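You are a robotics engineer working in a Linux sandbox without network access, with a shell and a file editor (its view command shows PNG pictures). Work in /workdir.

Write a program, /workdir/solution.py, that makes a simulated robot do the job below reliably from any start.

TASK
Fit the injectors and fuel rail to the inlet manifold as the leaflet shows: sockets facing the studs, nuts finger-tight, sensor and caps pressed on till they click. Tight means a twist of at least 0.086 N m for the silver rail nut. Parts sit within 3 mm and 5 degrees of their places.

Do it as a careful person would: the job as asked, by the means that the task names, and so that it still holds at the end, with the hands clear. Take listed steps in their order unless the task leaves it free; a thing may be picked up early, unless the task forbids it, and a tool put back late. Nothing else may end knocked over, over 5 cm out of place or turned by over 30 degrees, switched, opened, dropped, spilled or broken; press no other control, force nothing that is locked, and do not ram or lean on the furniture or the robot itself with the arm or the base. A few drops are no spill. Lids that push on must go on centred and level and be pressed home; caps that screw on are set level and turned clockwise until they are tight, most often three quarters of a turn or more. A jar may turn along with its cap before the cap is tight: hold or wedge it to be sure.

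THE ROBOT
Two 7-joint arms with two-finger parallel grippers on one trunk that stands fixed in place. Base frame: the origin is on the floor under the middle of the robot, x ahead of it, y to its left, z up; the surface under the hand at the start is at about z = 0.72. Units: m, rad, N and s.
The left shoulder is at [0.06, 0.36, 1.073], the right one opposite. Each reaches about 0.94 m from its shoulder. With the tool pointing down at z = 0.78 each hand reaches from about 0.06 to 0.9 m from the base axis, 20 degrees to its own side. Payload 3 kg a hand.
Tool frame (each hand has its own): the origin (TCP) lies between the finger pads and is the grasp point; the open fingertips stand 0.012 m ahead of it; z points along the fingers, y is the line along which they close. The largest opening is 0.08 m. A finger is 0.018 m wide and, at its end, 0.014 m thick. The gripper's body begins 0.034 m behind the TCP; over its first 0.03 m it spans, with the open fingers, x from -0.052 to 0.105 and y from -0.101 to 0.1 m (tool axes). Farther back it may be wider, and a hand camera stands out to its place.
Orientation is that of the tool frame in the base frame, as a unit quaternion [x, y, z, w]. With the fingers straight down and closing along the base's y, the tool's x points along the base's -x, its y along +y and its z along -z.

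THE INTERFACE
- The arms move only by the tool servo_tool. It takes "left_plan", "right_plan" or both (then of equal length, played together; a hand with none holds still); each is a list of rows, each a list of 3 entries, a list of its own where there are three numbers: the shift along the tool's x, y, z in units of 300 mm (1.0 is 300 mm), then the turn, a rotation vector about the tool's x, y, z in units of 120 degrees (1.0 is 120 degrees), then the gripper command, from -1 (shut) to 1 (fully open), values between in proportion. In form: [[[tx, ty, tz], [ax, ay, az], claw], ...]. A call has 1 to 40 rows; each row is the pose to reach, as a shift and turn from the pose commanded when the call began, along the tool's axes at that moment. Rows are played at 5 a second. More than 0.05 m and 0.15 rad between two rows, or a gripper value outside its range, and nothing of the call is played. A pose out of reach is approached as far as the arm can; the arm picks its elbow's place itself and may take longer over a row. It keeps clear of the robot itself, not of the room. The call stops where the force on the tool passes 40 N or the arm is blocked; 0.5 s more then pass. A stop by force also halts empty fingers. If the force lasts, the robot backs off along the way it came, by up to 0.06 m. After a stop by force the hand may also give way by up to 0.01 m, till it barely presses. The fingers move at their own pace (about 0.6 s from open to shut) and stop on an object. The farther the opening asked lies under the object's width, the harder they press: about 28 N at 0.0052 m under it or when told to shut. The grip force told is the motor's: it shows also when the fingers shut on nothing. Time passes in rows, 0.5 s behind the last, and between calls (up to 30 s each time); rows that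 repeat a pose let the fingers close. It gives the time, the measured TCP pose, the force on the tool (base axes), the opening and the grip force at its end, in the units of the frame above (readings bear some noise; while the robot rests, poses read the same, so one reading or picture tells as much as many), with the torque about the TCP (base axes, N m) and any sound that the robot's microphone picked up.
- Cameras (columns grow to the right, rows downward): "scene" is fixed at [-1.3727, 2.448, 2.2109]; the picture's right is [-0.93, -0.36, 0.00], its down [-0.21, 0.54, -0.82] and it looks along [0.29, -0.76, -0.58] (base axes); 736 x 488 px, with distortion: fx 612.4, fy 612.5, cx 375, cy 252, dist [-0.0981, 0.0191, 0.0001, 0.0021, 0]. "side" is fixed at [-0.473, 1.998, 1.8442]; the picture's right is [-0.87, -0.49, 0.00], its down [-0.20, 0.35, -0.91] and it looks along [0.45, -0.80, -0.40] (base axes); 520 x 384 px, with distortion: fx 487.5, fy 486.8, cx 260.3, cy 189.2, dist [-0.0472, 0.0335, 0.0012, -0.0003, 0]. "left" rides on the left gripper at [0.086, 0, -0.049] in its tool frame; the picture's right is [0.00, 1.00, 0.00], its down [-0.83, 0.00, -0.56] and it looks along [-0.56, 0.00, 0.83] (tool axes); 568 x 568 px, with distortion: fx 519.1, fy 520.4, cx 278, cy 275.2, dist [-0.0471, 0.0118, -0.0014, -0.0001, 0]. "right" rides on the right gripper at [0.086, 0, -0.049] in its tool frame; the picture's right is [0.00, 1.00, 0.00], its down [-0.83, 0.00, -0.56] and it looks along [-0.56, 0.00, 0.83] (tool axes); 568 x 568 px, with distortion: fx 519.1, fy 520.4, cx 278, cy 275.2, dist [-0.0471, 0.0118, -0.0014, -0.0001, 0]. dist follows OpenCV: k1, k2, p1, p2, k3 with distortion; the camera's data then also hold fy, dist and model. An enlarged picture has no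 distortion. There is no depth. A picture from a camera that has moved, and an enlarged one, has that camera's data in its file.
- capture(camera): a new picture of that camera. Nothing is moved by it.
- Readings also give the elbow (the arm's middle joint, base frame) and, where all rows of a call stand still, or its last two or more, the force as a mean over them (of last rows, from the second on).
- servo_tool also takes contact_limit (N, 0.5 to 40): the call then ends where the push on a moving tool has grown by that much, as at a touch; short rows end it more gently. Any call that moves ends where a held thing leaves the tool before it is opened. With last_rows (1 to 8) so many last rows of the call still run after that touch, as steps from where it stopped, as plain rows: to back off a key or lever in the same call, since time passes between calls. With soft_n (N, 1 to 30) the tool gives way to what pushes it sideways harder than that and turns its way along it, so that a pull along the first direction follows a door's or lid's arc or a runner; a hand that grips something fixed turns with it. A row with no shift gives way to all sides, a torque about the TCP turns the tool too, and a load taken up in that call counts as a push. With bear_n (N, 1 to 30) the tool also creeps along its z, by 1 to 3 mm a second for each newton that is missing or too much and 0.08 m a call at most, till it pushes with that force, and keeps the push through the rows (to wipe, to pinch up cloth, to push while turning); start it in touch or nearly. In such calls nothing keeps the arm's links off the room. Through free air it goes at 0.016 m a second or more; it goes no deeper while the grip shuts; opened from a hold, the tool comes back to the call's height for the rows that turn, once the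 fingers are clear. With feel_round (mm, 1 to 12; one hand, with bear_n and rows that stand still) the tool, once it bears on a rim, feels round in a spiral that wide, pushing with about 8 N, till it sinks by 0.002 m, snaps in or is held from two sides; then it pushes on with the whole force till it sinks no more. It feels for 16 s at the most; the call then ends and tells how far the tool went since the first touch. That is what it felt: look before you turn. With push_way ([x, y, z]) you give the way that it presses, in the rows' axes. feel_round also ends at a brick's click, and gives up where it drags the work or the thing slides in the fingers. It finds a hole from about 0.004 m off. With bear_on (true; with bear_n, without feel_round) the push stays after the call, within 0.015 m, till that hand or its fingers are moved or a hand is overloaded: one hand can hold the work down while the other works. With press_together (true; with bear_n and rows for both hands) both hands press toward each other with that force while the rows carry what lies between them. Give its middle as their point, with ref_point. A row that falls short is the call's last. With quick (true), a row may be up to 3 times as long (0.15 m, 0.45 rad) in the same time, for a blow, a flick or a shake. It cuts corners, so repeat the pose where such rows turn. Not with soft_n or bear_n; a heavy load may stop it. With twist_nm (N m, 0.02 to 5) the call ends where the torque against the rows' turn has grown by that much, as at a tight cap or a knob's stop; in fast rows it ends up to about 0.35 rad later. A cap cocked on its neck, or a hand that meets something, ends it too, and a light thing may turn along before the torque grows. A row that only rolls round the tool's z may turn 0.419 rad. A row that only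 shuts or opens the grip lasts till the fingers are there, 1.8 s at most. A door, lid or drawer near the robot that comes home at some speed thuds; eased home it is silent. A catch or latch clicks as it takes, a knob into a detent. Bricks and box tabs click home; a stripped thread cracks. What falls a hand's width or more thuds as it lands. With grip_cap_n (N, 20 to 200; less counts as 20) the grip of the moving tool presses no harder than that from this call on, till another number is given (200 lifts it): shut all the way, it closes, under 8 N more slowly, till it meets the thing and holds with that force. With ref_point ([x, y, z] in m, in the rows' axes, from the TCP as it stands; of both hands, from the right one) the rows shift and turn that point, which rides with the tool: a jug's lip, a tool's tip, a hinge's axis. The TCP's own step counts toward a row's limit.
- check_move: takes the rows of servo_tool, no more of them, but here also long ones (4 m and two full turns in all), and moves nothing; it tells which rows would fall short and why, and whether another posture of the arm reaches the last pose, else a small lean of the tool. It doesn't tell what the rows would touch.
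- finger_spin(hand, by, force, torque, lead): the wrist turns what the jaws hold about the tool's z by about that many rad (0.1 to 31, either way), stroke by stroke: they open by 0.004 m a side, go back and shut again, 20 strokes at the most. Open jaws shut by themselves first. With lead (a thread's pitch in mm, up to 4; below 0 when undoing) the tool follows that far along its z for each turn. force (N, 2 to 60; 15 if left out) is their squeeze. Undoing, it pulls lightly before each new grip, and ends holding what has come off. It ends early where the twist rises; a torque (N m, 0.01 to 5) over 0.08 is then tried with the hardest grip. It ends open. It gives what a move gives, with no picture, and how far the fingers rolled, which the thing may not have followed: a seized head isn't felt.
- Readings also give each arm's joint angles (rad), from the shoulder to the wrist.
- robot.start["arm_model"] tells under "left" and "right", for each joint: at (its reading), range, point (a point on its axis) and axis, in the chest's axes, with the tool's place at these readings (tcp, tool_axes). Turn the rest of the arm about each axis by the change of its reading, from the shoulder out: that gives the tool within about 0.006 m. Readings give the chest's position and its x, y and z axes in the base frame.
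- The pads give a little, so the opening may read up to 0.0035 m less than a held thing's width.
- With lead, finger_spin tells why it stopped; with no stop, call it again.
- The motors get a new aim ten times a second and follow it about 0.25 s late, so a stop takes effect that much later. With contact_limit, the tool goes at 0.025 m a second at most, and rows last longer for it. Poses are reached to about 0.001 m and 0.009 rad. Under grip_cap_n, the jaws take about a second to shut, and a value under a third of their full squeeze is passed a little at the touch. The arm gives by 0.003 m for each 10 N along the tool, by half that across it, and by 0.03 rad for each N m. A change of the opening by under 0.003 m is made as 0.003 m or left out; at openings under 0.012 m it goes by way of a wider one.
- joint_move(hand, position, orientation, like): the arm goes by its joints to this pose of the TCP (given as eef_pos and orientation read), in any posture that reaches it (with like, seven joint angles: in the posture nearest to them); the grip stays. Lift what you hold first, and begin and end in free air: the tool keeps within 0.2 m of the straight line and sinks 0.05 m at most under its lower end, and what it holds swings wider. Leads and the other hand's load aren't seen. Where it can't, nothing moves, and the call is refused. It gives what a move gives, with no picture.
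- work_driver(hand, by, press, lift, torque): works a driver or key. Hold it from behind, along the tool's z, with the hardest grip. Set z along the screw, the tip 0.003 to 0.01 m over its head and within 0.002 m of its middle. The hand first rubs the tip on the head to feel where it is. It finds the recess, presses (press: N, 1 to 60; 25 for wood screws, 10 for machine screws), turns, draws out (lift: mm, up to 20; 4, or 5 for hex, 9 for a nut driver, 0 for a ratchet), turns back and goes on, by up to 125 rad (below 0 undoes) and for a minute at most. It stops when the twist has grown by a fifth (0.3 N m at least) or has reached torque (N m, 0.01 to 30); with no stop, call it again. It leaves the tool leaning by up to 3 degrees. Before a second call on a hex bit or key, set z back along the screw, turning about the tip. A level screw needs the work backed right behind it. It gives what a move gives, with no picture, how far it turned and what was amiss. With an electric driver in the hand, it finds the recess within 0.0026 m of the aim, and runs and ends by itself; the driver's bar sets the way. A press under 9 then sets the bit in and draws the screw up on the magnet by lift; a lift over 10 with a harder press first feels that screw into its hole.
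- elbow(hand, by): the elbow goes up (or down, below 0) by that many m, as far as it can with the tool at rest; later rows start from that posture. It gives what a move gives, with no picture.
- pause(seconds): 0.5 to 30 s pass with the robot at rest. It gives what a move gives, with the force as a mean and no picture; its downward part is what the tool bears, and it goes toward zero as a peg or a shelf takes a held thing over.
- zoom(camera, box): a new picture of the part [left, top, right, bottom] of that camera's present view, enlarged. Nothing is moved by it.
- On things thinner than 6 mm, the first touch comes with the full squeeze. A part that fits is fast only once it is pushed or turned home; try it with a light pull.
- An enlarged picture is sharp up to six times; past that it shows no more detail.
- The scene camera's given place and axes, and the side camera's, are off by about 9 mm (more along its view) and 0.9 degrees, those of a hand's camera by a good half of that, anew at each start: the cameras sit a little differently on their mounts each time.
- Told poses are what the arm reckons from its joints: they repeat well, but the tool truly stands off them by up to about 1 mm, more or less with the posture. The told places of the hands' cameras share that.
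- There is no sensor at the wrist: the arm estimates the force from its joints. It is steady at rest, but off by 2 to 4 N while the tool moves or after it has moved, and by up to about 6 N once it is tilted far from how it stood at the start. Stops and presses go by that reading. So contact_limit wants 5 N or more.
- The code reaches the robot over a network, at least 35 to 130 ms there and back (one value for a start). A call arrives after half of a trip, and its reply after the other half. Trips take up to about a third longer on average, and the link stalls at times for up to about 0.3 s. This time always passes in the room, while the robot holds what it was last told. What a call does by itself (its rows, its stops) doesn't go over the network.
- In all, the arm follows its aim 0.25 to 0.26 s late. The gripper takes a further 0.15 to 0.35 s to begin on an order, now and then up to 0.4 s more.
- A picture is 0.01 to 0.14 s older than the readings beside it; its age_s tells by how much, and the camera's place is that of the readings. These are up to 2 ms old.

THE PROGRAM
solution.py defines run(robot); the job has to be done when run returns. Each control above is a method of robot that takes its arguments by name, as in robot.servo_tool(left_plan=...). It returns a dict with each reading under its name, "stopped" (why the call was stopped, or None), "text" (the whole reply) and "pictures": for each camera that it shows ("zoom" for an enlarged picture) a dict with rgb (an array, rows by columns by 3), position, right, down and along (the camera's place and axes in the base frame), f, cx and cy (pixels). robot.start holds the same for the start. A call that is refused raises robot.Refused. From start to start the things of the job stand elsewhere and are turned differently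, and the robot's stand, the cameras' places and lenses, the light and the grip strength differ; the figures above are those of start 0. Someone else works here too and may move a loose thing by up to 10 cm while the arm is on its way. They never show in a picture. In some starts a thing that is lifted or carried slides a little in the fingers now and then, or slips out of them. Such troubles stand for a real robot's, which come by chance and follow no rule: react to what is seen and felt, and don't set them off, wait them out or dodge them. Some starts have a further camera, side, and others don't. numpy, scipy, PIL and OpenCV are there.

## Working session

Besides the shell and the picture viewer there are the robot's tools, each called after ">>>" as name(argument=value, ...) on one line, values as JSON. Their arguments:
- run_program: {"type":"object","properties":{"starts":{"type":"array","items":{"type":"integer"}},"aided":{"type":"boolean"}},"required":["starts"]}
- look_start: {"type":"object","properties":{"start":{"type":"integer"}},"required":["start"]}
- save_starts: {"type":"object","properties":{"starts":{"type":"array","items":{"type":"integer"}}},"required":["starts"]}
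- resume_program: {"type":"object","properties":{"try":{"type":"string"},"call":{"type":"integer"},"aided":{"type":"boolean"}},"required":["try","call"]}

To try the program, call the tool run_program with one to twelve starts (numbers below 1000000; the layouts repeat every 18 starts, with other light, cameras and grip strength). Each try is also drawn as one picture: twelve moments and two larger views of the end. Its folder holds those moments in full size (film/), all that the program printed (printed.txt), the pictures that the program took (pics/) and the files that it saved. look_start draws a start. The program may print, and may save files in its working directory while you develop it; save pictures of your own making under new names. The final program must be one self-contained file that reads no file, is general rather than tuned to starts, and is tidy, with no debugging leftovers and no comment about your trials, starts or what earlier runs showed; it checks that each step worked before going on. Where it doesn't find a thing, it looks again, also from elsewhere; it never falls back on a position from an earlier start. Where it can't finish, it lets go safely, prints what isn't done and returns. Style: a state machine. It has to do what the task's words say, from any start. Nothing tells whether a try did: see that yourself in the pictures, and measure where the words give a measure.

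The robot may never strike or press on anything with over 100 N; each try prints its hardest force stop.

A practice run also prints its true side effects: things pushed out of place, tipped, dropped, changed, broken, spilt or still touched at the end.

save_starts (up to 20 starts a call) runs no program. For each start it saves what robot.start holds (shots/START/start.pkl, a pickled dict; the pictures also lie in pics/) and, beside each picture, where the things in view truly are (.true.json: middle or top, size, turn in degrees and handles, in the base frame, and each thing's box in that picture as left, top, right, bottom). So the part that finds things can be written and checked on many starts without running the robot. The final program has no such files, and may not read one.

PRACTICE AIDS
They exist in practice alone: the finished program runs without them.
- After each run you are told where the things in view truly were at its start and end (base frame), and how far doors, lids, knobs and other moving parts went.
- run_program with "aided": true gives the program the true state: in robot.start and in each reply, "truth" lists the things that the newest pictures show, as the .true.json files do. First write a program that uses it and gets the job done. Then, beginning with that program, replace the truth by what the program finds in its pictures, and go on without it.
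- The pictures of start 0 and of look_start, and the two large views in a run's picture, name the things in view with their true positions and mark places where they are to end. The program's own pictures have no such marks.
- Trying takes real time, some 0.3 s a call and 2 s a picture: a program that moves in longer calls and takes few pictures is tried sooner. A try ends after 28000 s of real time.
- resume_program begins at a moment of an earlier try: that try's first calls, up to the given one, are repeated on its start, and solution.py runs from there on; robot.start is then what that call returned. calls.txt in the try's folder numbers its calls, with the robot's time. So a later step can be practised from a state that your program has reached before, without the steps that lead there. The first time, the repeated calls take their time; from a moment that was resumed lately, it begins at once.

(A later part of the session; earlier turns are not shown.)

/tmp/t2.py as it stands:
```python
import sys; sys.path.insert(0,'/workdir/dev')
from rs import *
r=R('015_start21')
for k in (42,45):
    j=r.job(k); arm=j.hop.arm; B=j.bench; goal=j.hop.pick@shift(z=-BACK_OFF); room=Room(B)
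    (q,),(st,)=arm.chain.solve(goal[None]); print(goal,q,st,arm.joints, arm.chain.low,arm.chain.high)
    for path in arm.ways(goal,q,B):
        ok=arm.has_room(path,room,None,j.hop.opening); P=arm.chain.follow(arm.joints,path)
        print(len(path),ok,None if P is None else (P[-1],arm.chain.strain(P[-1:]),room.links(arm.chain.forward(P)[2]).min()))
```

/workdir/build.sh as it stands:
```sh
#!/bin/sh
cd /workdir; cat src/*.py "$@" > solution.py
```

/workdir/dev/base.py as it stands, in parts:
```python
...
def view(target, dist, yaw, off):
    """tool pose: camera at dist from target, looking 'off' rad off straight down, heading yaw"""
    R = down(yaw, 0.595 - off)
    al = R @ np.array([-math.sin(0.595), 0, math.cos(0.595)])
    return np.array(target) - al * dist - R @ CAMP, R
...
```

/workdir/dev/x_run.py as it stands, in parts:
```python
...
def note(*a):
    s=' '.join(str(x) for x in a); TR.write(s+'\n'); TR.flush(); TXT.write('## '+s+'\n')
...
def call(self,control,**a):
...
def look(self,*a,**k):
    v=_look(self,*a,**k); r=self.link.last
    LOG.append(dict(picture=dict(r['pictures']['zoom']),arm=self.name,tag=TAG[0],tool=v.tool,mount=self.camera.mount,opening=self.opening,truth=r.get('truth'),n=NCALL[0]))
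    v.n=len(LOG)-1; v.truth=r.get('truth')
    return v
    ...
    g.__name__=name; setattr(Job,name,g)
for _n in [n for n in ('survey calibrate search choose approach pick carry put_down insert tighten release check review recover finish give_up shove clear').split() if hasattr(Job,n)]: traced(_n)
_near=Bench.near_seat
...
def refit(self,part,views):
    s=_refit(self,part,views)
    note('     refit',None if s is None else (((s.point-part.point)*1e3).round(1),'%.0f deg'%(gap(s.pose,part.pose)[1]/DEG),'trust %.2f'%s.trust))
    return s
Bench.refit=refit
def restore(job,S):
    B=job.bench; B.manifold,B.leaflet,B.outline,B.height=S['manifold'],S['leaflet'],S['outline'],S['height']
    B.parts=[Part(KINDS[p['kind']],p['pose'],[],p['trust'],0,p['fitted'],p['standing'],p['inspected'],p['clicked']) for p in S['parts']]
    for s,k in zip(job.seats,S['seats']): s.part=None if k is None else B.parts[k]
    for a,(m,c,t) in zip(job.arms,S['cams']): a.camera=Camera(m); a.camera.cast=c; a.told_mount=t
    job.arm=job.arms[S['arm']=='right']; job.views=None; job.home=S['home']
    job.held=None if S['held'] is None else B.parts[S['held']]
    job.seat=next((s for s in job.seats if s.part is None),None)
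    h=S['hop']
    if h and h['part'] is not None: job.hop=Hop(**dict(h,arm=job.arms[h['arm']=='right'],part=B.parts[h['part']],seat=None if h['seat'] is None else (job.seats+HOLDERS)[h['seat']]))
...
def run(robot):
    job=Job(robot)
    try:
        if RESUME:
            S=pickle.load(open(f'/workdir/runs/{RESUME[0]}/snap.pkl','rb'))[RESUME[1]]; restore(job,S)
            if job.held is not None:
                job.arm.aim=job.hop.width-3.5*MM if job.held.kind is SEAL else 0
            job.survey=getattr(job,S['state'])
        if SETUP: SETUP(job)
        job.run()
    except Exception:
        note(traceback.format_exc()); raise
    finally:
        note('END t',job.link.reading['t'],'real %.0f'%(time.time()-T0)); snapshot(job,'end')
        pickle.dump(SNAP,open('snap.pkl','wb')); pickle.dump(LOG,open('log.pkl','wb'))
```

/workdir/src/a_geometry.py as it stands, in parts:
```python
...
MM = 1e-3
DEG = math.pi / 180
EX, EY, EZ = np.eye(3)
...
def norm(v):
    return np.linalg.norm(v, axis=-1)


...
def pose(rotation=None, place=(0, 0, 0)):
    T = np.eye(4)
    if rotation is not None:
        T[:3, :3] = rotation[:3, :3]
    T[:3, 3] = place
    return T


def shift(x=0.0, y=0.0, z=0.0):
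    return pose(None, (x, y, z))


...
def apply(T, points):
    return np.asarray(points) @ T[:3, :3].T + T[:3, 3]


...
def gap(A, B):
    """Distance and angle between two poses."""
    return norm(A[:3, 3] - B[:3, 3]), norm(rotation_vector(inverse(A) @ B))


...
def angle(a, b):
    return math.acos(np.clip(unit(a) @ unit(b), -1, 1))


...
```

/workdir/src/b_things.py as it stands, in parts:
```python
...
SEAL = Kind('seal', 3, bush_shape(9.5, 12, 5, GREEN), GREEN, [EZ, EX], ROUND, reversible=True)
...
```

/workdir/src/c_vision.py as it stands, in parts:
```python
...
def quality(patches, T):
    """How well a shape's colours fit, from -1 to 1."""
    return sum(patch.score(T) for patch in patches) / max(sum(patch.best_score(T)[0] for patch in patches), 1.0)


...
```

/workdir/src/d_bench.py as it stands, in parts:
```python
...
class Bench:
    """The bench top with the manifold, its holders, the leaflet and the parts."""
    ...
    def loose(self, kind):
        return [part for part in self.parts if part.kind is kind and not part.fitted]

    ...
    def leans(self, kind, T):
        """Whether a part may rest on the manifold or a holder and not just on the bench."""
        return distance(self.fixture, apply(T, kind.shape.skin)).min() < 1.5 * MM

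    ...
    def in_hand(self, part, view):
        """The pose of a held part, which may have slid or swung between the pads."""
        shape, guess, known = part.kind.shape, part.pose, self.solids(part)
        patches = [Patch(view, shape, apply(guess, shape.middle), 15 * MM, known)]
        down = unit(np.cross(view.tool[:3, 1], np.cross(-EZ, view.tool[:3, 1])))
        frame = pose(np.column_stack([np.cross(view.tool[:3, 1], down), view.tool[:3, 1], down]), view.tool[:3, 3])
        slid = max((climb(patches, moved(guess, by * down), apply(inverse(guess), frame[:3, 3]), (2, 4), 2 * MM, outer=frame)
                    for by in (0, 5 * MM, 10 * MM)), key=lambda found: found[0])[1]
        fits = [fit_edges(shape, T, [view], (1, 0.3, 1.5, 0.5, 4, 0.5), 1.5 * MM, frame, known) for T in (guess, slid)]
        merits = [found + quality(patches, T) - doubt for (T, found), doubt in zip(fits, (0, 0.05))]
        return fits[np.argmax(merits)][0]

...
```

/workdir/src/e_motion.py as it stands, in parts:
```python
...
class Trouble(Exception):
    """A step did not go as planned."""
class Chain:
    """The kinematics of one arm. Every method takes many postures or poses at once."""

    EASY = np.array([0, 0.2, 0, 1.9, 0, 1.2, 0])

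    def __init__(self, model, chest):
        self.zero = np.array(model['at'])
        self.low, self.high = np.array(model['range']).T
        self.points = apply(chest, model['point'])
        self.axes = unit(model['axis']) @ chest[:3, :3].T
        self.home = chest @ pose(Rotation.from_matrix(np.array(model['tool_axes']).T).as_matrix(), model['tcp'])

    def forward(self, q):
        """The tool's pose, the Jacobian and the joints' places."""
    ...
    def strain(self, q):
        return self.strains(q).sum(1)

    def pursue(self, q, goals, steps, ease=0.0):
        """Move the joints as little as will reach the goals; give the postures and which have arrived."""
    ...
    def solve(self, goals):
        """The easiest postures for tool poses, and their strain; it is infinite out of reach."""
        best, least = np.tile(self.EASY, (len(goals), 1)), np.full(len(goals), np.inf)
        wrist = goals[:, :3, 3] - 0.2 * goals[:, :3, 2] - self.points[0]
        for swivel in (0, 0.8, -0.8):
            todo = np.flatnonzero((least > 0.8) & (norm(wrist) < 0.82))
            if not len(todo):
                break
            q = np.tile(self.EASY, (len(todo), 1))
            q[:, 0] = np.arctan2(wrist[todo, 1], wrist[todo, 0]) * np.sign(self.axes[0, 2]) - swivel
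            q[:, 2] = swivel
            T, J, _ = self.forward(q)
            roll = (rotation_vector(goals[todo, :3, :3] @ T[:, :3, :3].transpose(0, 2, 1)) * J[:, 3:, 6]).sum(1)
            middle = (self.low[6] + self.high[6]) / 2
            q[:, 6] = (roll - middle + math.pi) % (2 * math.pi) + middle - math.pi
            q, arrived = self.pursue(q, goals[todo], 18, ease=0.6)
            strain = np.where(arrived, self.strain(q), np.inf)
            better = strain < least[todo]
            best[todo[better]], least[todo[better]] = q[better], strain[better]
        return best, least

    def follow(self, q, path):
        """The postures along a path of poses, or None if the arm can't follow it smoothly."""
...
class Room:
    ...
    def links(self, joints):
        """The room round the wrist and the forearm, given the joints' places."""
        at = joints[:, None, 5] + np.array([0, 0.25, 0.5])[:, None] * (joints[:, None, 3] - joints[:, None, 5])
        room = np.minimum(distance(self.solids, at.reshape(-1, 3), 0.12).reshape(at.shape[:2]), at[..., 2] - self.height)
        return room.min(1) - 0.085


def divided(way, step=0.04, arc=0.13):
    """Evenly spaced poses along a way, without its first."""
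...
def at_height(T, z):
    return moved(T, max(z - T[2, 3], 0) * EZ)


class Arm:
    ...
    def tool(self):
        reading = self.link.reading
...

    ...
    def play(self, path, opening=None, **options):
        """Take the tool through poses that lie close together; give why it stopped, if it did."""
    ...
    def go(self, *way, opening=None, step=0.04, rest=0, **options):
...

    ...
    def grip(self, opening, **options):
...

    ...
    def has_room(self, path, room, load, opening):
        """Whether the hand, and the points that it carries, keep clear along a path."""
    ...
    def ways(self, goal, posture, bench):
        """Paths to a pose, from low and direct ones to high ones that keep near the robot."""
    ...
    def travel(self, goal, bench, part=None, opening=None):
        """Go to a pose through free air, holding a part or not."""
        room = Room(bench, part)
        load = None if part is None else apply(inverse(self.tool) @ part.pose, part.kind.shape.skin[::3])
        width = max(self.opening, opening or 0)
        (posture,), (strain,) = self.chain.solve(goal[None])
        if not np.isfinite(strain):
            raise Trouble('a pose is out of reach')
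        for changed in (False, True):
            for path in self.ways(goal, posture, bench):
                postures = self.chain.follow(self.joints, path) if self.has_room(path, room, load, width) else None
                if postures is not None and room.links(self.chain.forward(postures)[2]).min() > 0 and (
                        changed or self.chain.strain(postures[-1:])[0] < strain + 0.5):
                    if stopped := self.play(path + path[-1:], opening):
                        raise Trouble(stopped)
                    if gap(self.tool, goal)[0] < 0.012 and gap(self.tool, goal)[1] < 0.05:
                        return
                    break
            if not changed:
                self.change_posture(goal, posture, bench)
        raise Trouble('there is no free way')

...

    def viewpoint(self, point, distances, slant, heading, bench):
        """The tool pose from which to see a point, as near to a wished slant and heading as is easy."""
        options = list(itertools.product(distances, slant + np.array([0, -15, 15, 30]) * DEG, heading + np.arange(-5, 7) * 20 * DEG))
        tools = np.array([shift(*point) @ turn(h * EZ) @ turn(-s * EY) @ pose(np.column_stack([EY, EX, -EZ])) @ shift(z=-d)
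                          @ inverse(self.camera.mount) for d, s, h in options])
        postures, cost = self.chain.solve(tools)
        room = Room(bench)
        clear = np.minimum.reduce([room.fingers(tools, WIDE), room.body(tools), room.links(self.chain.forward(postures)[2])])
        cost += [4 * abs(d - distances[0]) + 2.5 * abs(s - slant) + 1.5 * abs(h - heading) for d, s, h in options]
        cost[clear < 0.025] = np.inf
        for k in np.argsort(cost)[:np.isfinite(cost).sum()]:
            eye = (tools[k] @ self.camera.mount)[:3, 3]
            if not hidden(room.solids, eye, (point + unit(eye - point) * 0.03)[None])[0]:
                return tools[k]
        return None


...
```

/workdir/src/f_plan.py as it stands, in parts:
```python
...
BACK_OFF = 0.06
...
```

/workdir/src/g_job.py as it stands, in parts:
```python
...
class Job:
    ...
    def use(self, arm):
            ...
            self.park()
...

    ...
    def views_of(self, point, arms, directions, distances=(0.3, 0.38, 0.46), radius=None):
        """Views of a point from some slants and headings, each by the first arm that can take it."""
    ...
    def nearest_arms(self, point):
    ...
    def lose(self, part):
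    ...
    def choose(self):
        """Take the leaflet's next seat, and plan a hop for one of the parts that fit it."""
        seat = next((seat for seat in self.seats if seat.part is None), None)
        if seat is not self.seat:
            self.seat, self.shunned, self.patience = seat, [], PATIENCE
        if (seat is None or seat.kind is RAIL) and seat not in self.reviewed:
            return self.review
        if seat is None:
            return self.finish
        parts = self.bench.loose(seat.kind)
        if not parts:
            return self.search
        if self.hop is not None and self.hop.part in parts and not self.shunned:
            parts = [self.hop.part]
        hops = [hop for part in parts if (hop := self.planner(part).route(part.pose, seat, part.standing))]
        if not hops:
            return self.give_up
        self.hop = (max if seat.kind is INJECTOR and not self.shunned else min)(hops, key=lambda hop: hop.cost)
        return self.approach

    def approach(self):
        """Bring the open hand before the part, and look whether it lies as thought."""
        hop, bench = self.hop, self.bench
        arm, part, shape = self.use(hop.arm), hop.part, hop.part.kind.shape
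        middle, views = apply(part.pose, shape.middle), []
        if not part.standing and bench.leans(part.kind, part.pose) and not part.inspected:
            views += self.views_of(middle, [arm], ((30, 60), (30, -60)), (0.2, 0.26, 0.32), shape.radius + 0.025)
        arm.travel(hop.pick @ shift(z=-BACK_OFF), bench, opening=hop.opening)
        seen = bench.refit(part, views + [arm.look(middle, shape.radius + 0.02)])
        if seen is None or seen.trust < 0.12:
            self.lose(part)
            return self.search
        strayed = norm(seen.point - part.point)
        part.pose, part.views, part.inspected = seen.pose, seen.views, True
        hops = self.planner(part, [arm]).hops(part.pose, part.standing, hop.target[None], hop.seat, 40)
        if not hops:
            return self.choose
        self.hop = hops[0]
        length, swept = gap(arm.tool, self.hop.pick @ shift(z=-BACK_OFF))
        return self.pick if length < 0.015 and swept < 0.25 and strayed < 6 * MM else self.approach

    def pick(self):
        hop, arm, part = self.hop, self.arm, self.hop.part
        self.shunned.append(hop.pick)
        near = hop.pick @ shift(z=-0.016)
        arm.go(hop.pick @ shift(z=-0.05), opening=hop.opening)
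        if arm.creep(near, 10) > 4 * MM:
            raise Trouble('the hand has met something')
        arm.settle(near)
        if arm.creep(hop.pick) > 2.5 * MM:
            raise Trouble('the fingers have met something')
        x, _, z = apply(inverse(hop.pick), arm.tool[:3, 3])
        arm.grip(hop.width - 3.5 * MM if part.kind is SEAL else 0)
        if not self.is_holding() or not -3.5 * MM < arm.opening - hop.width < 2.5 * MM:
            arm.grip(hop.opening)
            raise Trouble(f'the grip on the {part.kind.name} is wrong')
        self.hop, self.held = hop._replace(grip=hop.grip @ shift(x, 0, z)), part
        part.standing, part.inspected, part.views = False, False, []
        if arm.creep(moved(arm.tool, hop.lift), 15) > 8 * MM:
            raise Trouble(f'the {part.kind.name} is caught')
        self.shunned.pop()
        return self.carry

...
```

View /tmp/m.png

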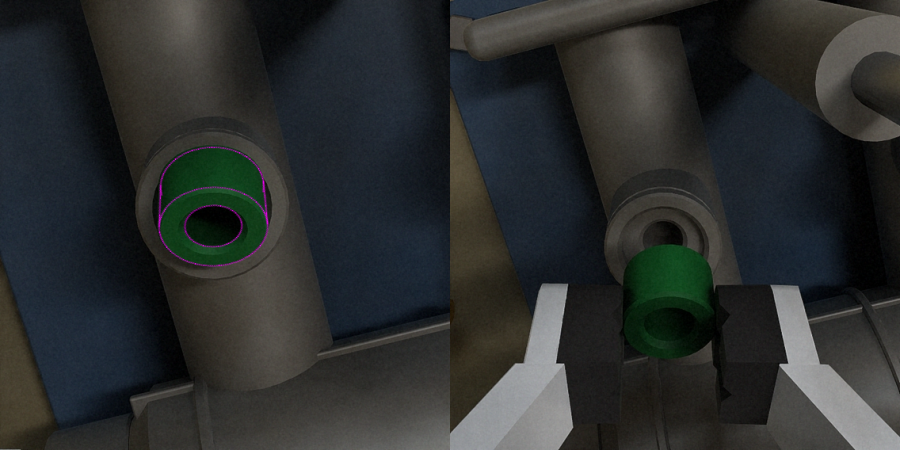

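```bash
cd /workdir; python3 - <<'EOF'
import re
def sub(f,a,b):
    s=open(f).read(); assert s.count(a)==1,(f,a,s.count(a)); open(f,'w').write(s.replace(a,b))
f='src/e_motion.py'
sub(f,"""    EASY = np.array([0, 0.2, 0, 1.9, 0, 1.2, 0])
""","""    EASY = np.array([0, 0.2, 0, 1.9, 0, 1.2, 0])
    ELBOW_OUT = np.array([-1.1, 0.9, 1.2, 2.1, -1, 1.2, 0])
""")
sub(f,"""        for swivel in (0, 0.8, -0.8):
            todo = np.flatnonzero((least > 0.8) & (norm(wrist) < 0.82))
            if not len(todo):
                break
            q = np.tile(self.EASY, (len(todo), 1))
            q[:, 0] = np.arctan2(wrist[todo, 1], wrist[todo, 0]) * np.sign(self.axes[0, 2]) - swivel
            q[:, 2] = swivel
""","""        for start in (self.EASY, self.ELBOW_OUT):
            todo = np.flatnonzero((least > 0.5) & (norm(wrist) < 0.82))
            if not len(todo):
                break
            q = np.tile(start, (len(todo), 1))
            q[:, 0] += np.arctan2(wrist[todo, 1], wrist[todo, 0]) * np.sign(self.axes[0, 2])
""")
s=open(f).read()
a=s.index("        for changed in (False, True):"); b=s.index("    def viewpoint")
s=s[:a]+'''        for leeway in (0.5, np.inf):
            options = []
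            for path in self.ways(goal, posture, bench):
                postures = self.chain.follow(self.joints, path) if self.has_room(path, room, load, width) else None
                if postures is not None and room.links(self.chain.forward(postures)[2]).min() > 0:
                    options.append((self.chain.strain(postures[-1:])[0] - strain, path))
                    if options[-1][0] < 0.5 or len(options) > 3:
                        break
            excess, path = min(options, key=lambda option: option[0], default=(np.inf, None))
            if excess < leeway:
                if stopped := self.play(path + path[-1:], opening):
                    raise Trouble(stopped)
                if gap(self.tool, goal)[0] < 0.012 and gap(self.tool, goal)[1] < 0.05:
                    return
            if leeway < np.inf:
                self.change_posture(goal, posture, bench)
        raise Trouble('there is no free way')

    def change_posture(self, goal, posture, bench):
        """Rise, and go by the joints to a place above a pose, in the posture that suits it."""
        def aloft(T):
            return pose(T, (np.clip(T[0, 3], 0.42, 0.62), T[1, 3], max(T[2, 3], bench.height + 0.28)))
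        if stopped := self.go(at_height(self.tool, bench.height + 0.2), aloft(self.tool)):
            raise Trouble(stopped)
        way, like = divided([goal, aloft(goal)]), posture[None]
        for T in way:
            like, _ = self.chain.pursue(like, T[None], 3)
        likes = np.vstack([like, self.chain.solve(aloft(goal)[None])[0]])
        downs = [self.chain.follow(q, [*way[::-1], goal]) for q in likes]
        like = likes[np.argmin([np.inf if down is None else self.chain.strain(down).max() for down in downs])]
        T = self.chain.forward(like[None])[0][0]
        if stopped := self.link.call('joint_move', hand=self.name, position=T[:3, 3].tolist(), like=like.tolist(),
                                     orientation=Rotation.from_matrix(T[:3, :3]).as_quat().tolist())['stopped']:
            raise Trouble(stopped)

'''+s[b:]
open(f,'w').write(s)
sub('src/d_bench.py',"merits = [found + quality(patches, T) - doubt for (T, found), doubt in zip(fits, (0, 0.05))]","merits = [2 * found + quality(patches, T) - doubt for (T, found), doubt in zip(fits, (0, 0.15))]")
f='src/g_job.py'
sub(f,"arm.grip(hop.width - 3.5 * MM if part.kind is SEAL else 0)","arm.grip(hop.width - 6 * MM if part.kind is SEAL else 0)")
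sub(f,"not -3.5 * MM < arm.opening - hop.width < 2.5 * MM:","not -(6.8 if part.kind is SEAL else 3.5) * MM < arm.opening - hop.width < 2.5 * MM:")
sub(f,"""        if not hops:
            return self.give_up
        self.hop =""","""        if not hops:
            return self.inspect if not all(part.inspected for part in parts) else self.give_up
        self.hop =""")
sub(f,'''    def approach(self):
        """Bring the open hand before the part, and look whether it lies as thought."""
        hop, bench = self.hop, self.bench
        arm, part, shape = self.use(hop.arm), hop.part, hop.part.kind.shape
        middle, views = apply(part.pose, shape.middle), []
        if not part.standing and bench.leans(part.kind, part.pose) and not part.inspected:
            views += self.views_of(middle, [arm], ((30, 60), (30, -60)), (0.2, 0.26, 0.32), shape.radius + 0.025)
        arm.travel(hop.pick @ shift(z=-BACK_OFF), bench, opening=hop.opening)
        seen = bench.refit(part, views + [arm.look(middle, shape.radius + 0.02)])
''','''    def close_views(self, part, arms):
        shape = part.kind.shape
        return list(self.views_of(apply(part.pose, shape.middle), arms, ((30, 60), (30, -60)), (0.2, 0.26, 0.32), shape.radius + 0.025))

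    def inspect(self):
        """Look closely at a part for which no grip was found."""
        part = next(part for part in self.bench.loose(self.seat.kind) if not part.inspected)
        seen = self.bench.refit(part, self.close_views(part, self.nearest_arms(part.point)))
        if seen is None or seen.trust < 0.12:
            self.lose(part)
            return self.search
        part.pose, part.views, part.inspected = seen.pose, seen.views, True
        return self.choose

    def approach(self):
        """Bring the open hand before the part, and look whether it lies as thought."""
        hop, bench = self.hop, self.bench
        arm, part, shape = self.use(hop.arm), hop.part, hop.part.kind.shape
        unsure = not part.standing and bench.leans(part.kind, part.pose) and not part.inspected
        views = self.close_views(part, [arm]) if unsure else []
        self.shunned.append(hop.pick)
        arm.travel(hop.pick @ shift(z=-BACK_OFF), bench, opening=hop.opening)
        self.shunned.pop()
        seen = bench.refit(part, views + [arm.look(apply(part.pose, shape.middle), shape.radius + 0.02)])
''')
f='dev/x_run.py'
sub(f,"finish give_up shove clear","finish give_up inspect shove clear replan")
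sub(f,"def restore(job,S):","""_inh=Bench.in_hand
def inh(self,part,view):
    T=_inh(self,part,view)
    if view.truth:
        c=apply(T,part.kind.shape.middle); t=min(view.truth,key=lambda t:norm(c-t['centre'])); R=view.tool[:3,:3]
        note('     in_hand truth-guess',((t['centre']-apply(part.pose,part.kind.shape.middle))*1e3).round(1),'truth-fit',((t['centre']-c)*1e3).round(1),'tilt',t['tilt'],'fit %.0f'%(angle(T[:3,2],EZ)/DEG),'yaw',t['yaw'])
    return T
Bench.in_hand=inh
def restore(job,S):""")
sub(f,"job.hop.width-3.5*MM","job.hop.width-6*MM")
EOF
./build.sh dev/x_run.py; python3 /tmp/t2.py | head -12
```

```text
[[-0.25 -0.96  0.11  0.44]
 [-0.95  0.26  0.15  0.28]
 [-0.17 -0.07 -0.98  0.8 ]
 [ 0.    0.    0.    1.  ]] [ 0.91  0.27 -0.65  2.78 -0.18  0.08  1.78] 1.5983274501801057 [0.15 0.67 0.12 1.67 0.2  1.28 0.43] [-2.86 -1.73 -2.86  0.1  -2.86 -0.58 -3.65] [2.86 1.73 2.86 3.04 2.86 3.12 2.08]
11 True None
12 True None
13 True None
14 True None
14 True None
17 True None
17 True None
20 True None
```

>>> run_program(starts=[21,26,34,31], aided=true)

```text
start 21: the program ran to its end; ended at 500 s after 287 calls; force stops 0; side effects: none; picture: runs/016_start21/film.png
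truly, at the start (base frame, m): injector seal middle [0.474, 0.424, 0.726], turned 42.0 degrees; fuel injector middle [0.451, 0.308, 0.728], turned -15.0 degrees; injector seal middle [0.674, 0.313, 0.726], turned 12.0 degrees; fuel injector middle [0.731, 0.321, 0.728], turned 33.0 degrees; injector seal middle [0.712, 0.421, 0.726], turned -113.0 degrees; fuel injector middle [0.464, 0.198, 0.728], turned -164.0 degrees; rail spacer middle [0.576, -0.16, 0.735], turned 30.0 degrees; rail spacer middle [0.724, 0.168, 0.735], turned -23.0 degrees; fuel rail middle [0.741, -0.119, 0.74], turned 94.0 degrees; silver rail nut middle [0.666, -0.195, 0.725], turned -78.0 degrees; silver rail nut middle [0.664, -0.093, 0.725], turned 61.0 degrees; air sensor middle [0.543, 0.278, 0.731], turned 17.0 degrees; yellow vacuum cap middle [0.579, -0.279, 0.728], turned -20.0 degrees; red valve cap middle [0.736, 0.543, 0.728], turned -22.0 degrees; leaflet middle [0.896, -0.004, 0.853], turned -91.0 degrees
truly, at the end (base frame, m): injector seal middle [0.576, 0.158, 0.785], turned 60.0 degrees; fuel injector middle [0.451, 0.308, 0.728], turned -15.0 degrees; injector seal middle [0.578, 0.08, 0.782], turned -138.0 degrees; fuel injector middle [0.731, 0.321, 0.728], turned 33.0 degrees; injector seal middle [0.575, -0.002, 0.786], turned -123.0 degrees; fuel injector middle [0.568, -0.002, 0.816], turned -84.0 degrees; rail spacer middle [0.576, -0.16, 0.735], turned 30.0 degrees; rail spacer middle [0.724, 0.168, 0.735], turned -23.0 degrees; fuel rail middle [0.741, -0.119, 0.74], turned 94.0 degrees; silver rail nut middle [0.666, -0.195, 0.725], turned -78.0 degrees; silver rail nut middle [0.664, -0.093, 0.725], turned 61.0 degrees; air sensor middle [0.543, 0.278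, 0.731], turned 17.0 degrees; yellow vacuum cap middle [0.579, -0.279, 0.728], turned -20.0 degrees; red valve cap middle [0.736, 0.543, 0.728], turned -22.0 degrees
The seal is not home yet
Trouble in approach: there is no free way
Trouble in insert: the injector does not go in
Trouble in insert: the injector does not go in
Trouble in insert: the injector does not go in
Trouble in insert: the injector does not go in
Trouble in insert: the injector does not go in
Trouble in insert: the injector does not go in
Trouble in insert: the injector does not go in
Trouble in insert: the injector does not go in
Trouble in insert: the injector does not go in
Trouble in insert: the injector does not go in
Trouble in insert: the injector does not go in
Trouble in insert: the injector does not go in
Trouble in insert: the injector does not go in
Not done: 3 x injector, 2 x spacer, 1 x fuel rail, 2 x rail nut, 1 x red cap, 1 x yellow cap, 1 x air sensor

start 26: the program ran to its end; ended at 1298 s after 599 calls; force stops 0; side effects: none; picture: runs/016_start26/film.png
truly, at the start (base frame, m): injector seal middle [0.469, 0.012, 0.726], turned 75.0 degrees; fuel injector middle [0.747, 0.491, 0.728], turned 19.0 degrees; injector seal middle [0.423, 0.252, 0.726], turned 139.0 degrees; fuel injector middle [0.405, 0.075, 0.728], turned -139.0 degrees; injector seal middle [0.538, 0.252, 0.726], turned -64.0 degrees; fuel injector middle [0.798, 0.381, 0.728], turned -29.0 degrees; rail spacer middle [0.727, -0.196, 0.735], turned 57.0 degrees; rail spacer middle [0.393, -0.166, 0.735], turned 49.0 degrees; fuel rail middle [0.557, -0.177, 0.74], turned -103.0 degrees; silver rail nut middle [0.655, -0.331, 0.725], turned 121.0 degrees; silver rail nut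 middle [0.348, -0.094, 0.725], turned -161.0 degrees; air sensor middle [0.41, 0.387, 0.731], turned -93.0 degrees; yellow vacuum cap middle [0.465, -0.078, 0.728], turned 78.0 degrees; red valve cap middle [0.502, 0.315, 0.728], turned -154.0 degrees
truly, at the end (base frame, m): injector seal middle [0.578, 0.002, 0.782], turned 51.0 degrees; fuel injector middle [0.571, 0.002, 0.804], turned -90.0 degrees; injector seal middle [0.578, 0.08, 0.782], turned 150.0 degrees; fuel injector middle [0.571, 0.08, 0.804], turned -90.0 degrees; injector seal middle [0.578, 0.158, 0.782], turned 8.0 degrees; fuel injector middle [0.571, 0.158, 0.804], turned -91.0 degrees; rail spacer middle [0.538, 0.042, 0.843], turned 73.0 degrees; rail spacer middle [0.537, 0.12, 0.843], turned 53.0 degrees; fuel rail middle [0.558, 0.091, 0.854], turned -90.0 degrees; silver rail nut middle [0.538, 0.041, 0.868], turned 105.0 degrees; silver rail nut middle [0.538, 0.119, 0.868], turned 180.0 degrees; air sensor middle [0.646, 0.14, 0.802], turned -90.0 degrees; yellow vacuum cap middle [0.653, 0.02, 0.801], turned 55.0 degrees; red valve cap middle [0.578, -0.007, 0.871], turned -163.0 degrees
Trouble in carry: joint_move was refused: it found no way there; nothing moved
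Trouble in carry: joint_move was refused: it found no way there; nothing moved
Trouble in carry: joint_move was refused: it found no way there; nothing moved
Trouble in approach: there is no free way
Trouble in carry: joint_move was refused: it found no way there; nothing moved
Trouble in insert: the injector does not go in
Trouble in insert: the injector does not go in
Trouble in insert: the injector does not go in
Trouble in insert: the injector does not go in
Trouble in insert: the injector does not go in
Trouble in insert: the injector does not go in
Trouble in insert: the injector does not go in
Trouble in insert: the injector does not go in
Trouble in insert: the injector does not go in
The injector is not home yet
Trouble in approach: there is no free way
Trouble in carry: stopped in row 9 (right hand): the held thing left the tool; the commanded pose is now the measured one
The job is done.

start 34: the program ran to its end; ended at 842 s after 428 calls; force stops 0; side effects: none; picture: runs/016_start34/film.png
truly, at the start (base frame, m): injector seal middle [0.516, 0.036, 0.726], turned -66.0 degrees; fuel injector middle [0.681, 0.604, 0.728], turned -1.0 degrees; injector seal middle [0.791, 0.428, 0.726], turned 145.0 degrees; fuel injector middle [0.553, 0.412, 0.728], turned 96.0 degrees; injector seal middle [0.584, 0.357, 0.726], turned -157.0 degrees; fuel injector middle [0.557, 0.51, 0.728], turned 59.0 degrees; rail spacer middle [0.67, -0.359, 0.735], turned -120.0 degrees; fuel rail middle [0.719, -0.213, 0.74], turned -97.0 degrees; silver rail nut middle [0.52, -0.05, 0.725], turned 99.0 degrees; silver rail nut middle [0.457, -0.036, 0.725], turned -125.0 degrees; air sensor middle [0.754, 0.49, 0.731], turned -136.0 degrees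; yellow vacuum cap middle [0.571, -0.144, 0.728], turned -74.0 degrees; red valve cap middle [0.535, 0.089, 0.728], turned 57.0 degrees
truly, at the end (base frame, m): injector seal middle [0.628, 0.002, 0.782], turned 79.0 degrees; fuel injector middle [0.681, 0.604, 0.728], turned -1.0 degrees; injector seal middle [0.627, 0.157, 0.785], turned 135.0 degrees; fuel injector middle [0.618, 0.043, 0.745], turned -121.0 degrees; injector seal middle [0.628, 0.08, 0.785], turned -35.0 degrees; fuel injector middle [0.621, 0.003, 0.804], turned -90.0 degrees; rail spacer middle [0.67, -0.359, 0.735], turned -120.0 degrees; fuel rail middle [0.719, -0.213, 0.74], turned -97.0 degrees; air sensor middle [0.754, 0.49, 0.731], turned -136.0 degrees; red valve cap middle [0.535, 0.089, 0.728], turned 57.0 degrees
The seal is not home yet
Trouble in insert: the injector does not go in
Trouble in insert: the injector does not go in
Trouble in insert: the injector does not go in
Trouble in insert: the injector does not go in
Trouble in insert: the injector does not go in
Trouble in insert: the injector does not go in
Trouble in insert: the injector does not go in
The injector is not home yet
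Trouble in insert: the injector does not go in
Trouble in insert: the injector does not go in
Trouble in insert: the injector does not go in
Trouble in insert: the injector does not go in
Trouble in insert: the injector does not go in
Trouble in insert: the injector does not go in
Trouble in insert: the injector does not go in
Trouble in insert: the injector does not go in
Trouble in insert: the injector does not go in
Trouble in insert: the injector does not go in
Trouble in insert: the injector does not go in
Trouble in insert: the injector does not go in
Trouble in insert: the injector does not go in
Trouble in insert: the injector does not go in
Not done: 2 x injector, 2 x spacer, 1 x fuel rail, 2 x rail nut, 1 x red cap, 1 x yellow cap, 1 x air sensor

start 31: the program ran to its end; ended at 249 s after 135 calls; force stops 16, the hardest at 43 N; side effects: none; picture: runs/016_start31/film.png
truly, at the start (base frame, m): injector seal middle [0.434, 0.448, 0.726], turned 19.0 degrees; fuel injector middle [0.687, 0.6, 0.728], turned -89.0 degrees; injector seal middle [0.658, 0.354, 0.726], turned -168.0 degrees; fuel injector middle [0.48, 0.598, 0.728], turned 47.0 degrees; injector seal middle [0.386, 0.336, 0.726], turned -147.0 degrees; fuel injector middle [0.465, 0.137, 0.728], turned 62.0 degrees; rail spacer middle [0.626, -0.037, 0.735], turned 7.0 degrees; rail spacer middle [0.417, 0.063, 0.735], turned -46.0 degrees; fuel rail middle [0.744, -0.266, 0.74], turned 5.0 degrees; silver rail nut middle [0.795, -0.152, 0.725], turned 125.0 degrees; air sensor middle [0.557, 0.405, 0.731], turned 113.0 degrees; red valve cap middle [0.696, 0.38, 0.728], turned 14.0 degrees
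truly, at the end (base frame, m): injector seal middle [0.576, 0.053, 0.785], turned -33.0 degrees; fuel injector middle [0.687, 0.6, 0.728], turned -89.0 degrees; injector seal middle [0.658, 0.354, 0.726], turned -168.0 degrees; fuel injector middle [0.48, 0.598, 0.728], turned 47.0 degrees; injector seal middle [0.613, 0.078, 0.735], turned -106.0 degrees; fuel injector middle [0.465, 0.137, 0.728], turned 62.0 degrees; rail spacer middle [0.417, 0.063, 0.735], turned -46.0 degrees; fuel rail middle [0.744, -0.266, 0.74], turned 5.0 degrees; silver rail nut middle [0.795, -0.152, 0.725], turned 125.0 degrees; air sensor middle [0.557, 0.405, 0.731], turned 113.0 degrees; red valve cap middle [0.696, 0.38, 0.728], turned 14.0 degrees
the stop); the commanded pose is now the measured one
Trouble in carry: stopped in row 5 (right hand): the force on the tool passed its limit at 40 N (the readings are from after the stop); the commanded pose is now the measured one
Trouble in carry: stopped in row 5 (right hand): the force on the tool passed its limit at 40 N (the readings are from after the stop); the commanded pose is now the measured one
Trouble in carry: stopped in row 5 (right hand): the force on the tool passed its limit at 41 N (the readings are from after the stop); the commanded pose is now the measured one
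Trouble in carry: stopped in row 3 (right hand): the force on the tool passed its limit at 40 N (the readings are from after the stop); the commanded pose is now the measured one
Trouble in carry: stopped in row 5 (right hand): the force on the tool passed its limit at 40 N (the readings are from after the stop); the commanded pose is now the measured one
Trouble in carry: stopped in row 4 (right hand): the force on the tool passed its limit at 40 N (the readings are from after the stop); the commanded pose is now the measured one
Trouble in carry: stopped in row 5 (right hand): the force on the tool passed its limit at 40 N (the readings are from after the stop); the commanded pose is now the measured one
Trouble in carry: stopped in row 4 (right hand): the force on the tool passed its limit at 40 N (the readings are from after the stop); the commanded pose is now the measured one
Trouble in carry: stopped in row 5 (right hand): the force on the tool passed its limit at 40 N (the readings are from after the stop); the commanded pose is now the measured one
Trouble in carry: stopped in row 5 (right hand): the force on the tool passed its limit at 40 N (the readings are from after the stop); the commanded pose is now the measured one
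Trouble in carry: stopped in row 4 (right hand): the force on the tool passed its limit at 40 N (the readings are from after the stop); the commanded pose is now the measured one
Trouble in carry: stopped in row 4 (right hand): the force on the tool passed its limit at 43 N (the readings are from after the stop); the commanded pose is now the measured one
Trouble in carry: stopped in row 4 (right hand): the force on the tool passed its limit at 40 N (the readings are from after the stop); the commanded pose is now the measured one
Not done: 2 x seal, 3 x injector, 2 x spacer, 1 x fuel rail, 2 x rail nut, 1 x red cap, 1 x yellow cap, 1 x air sensor
```

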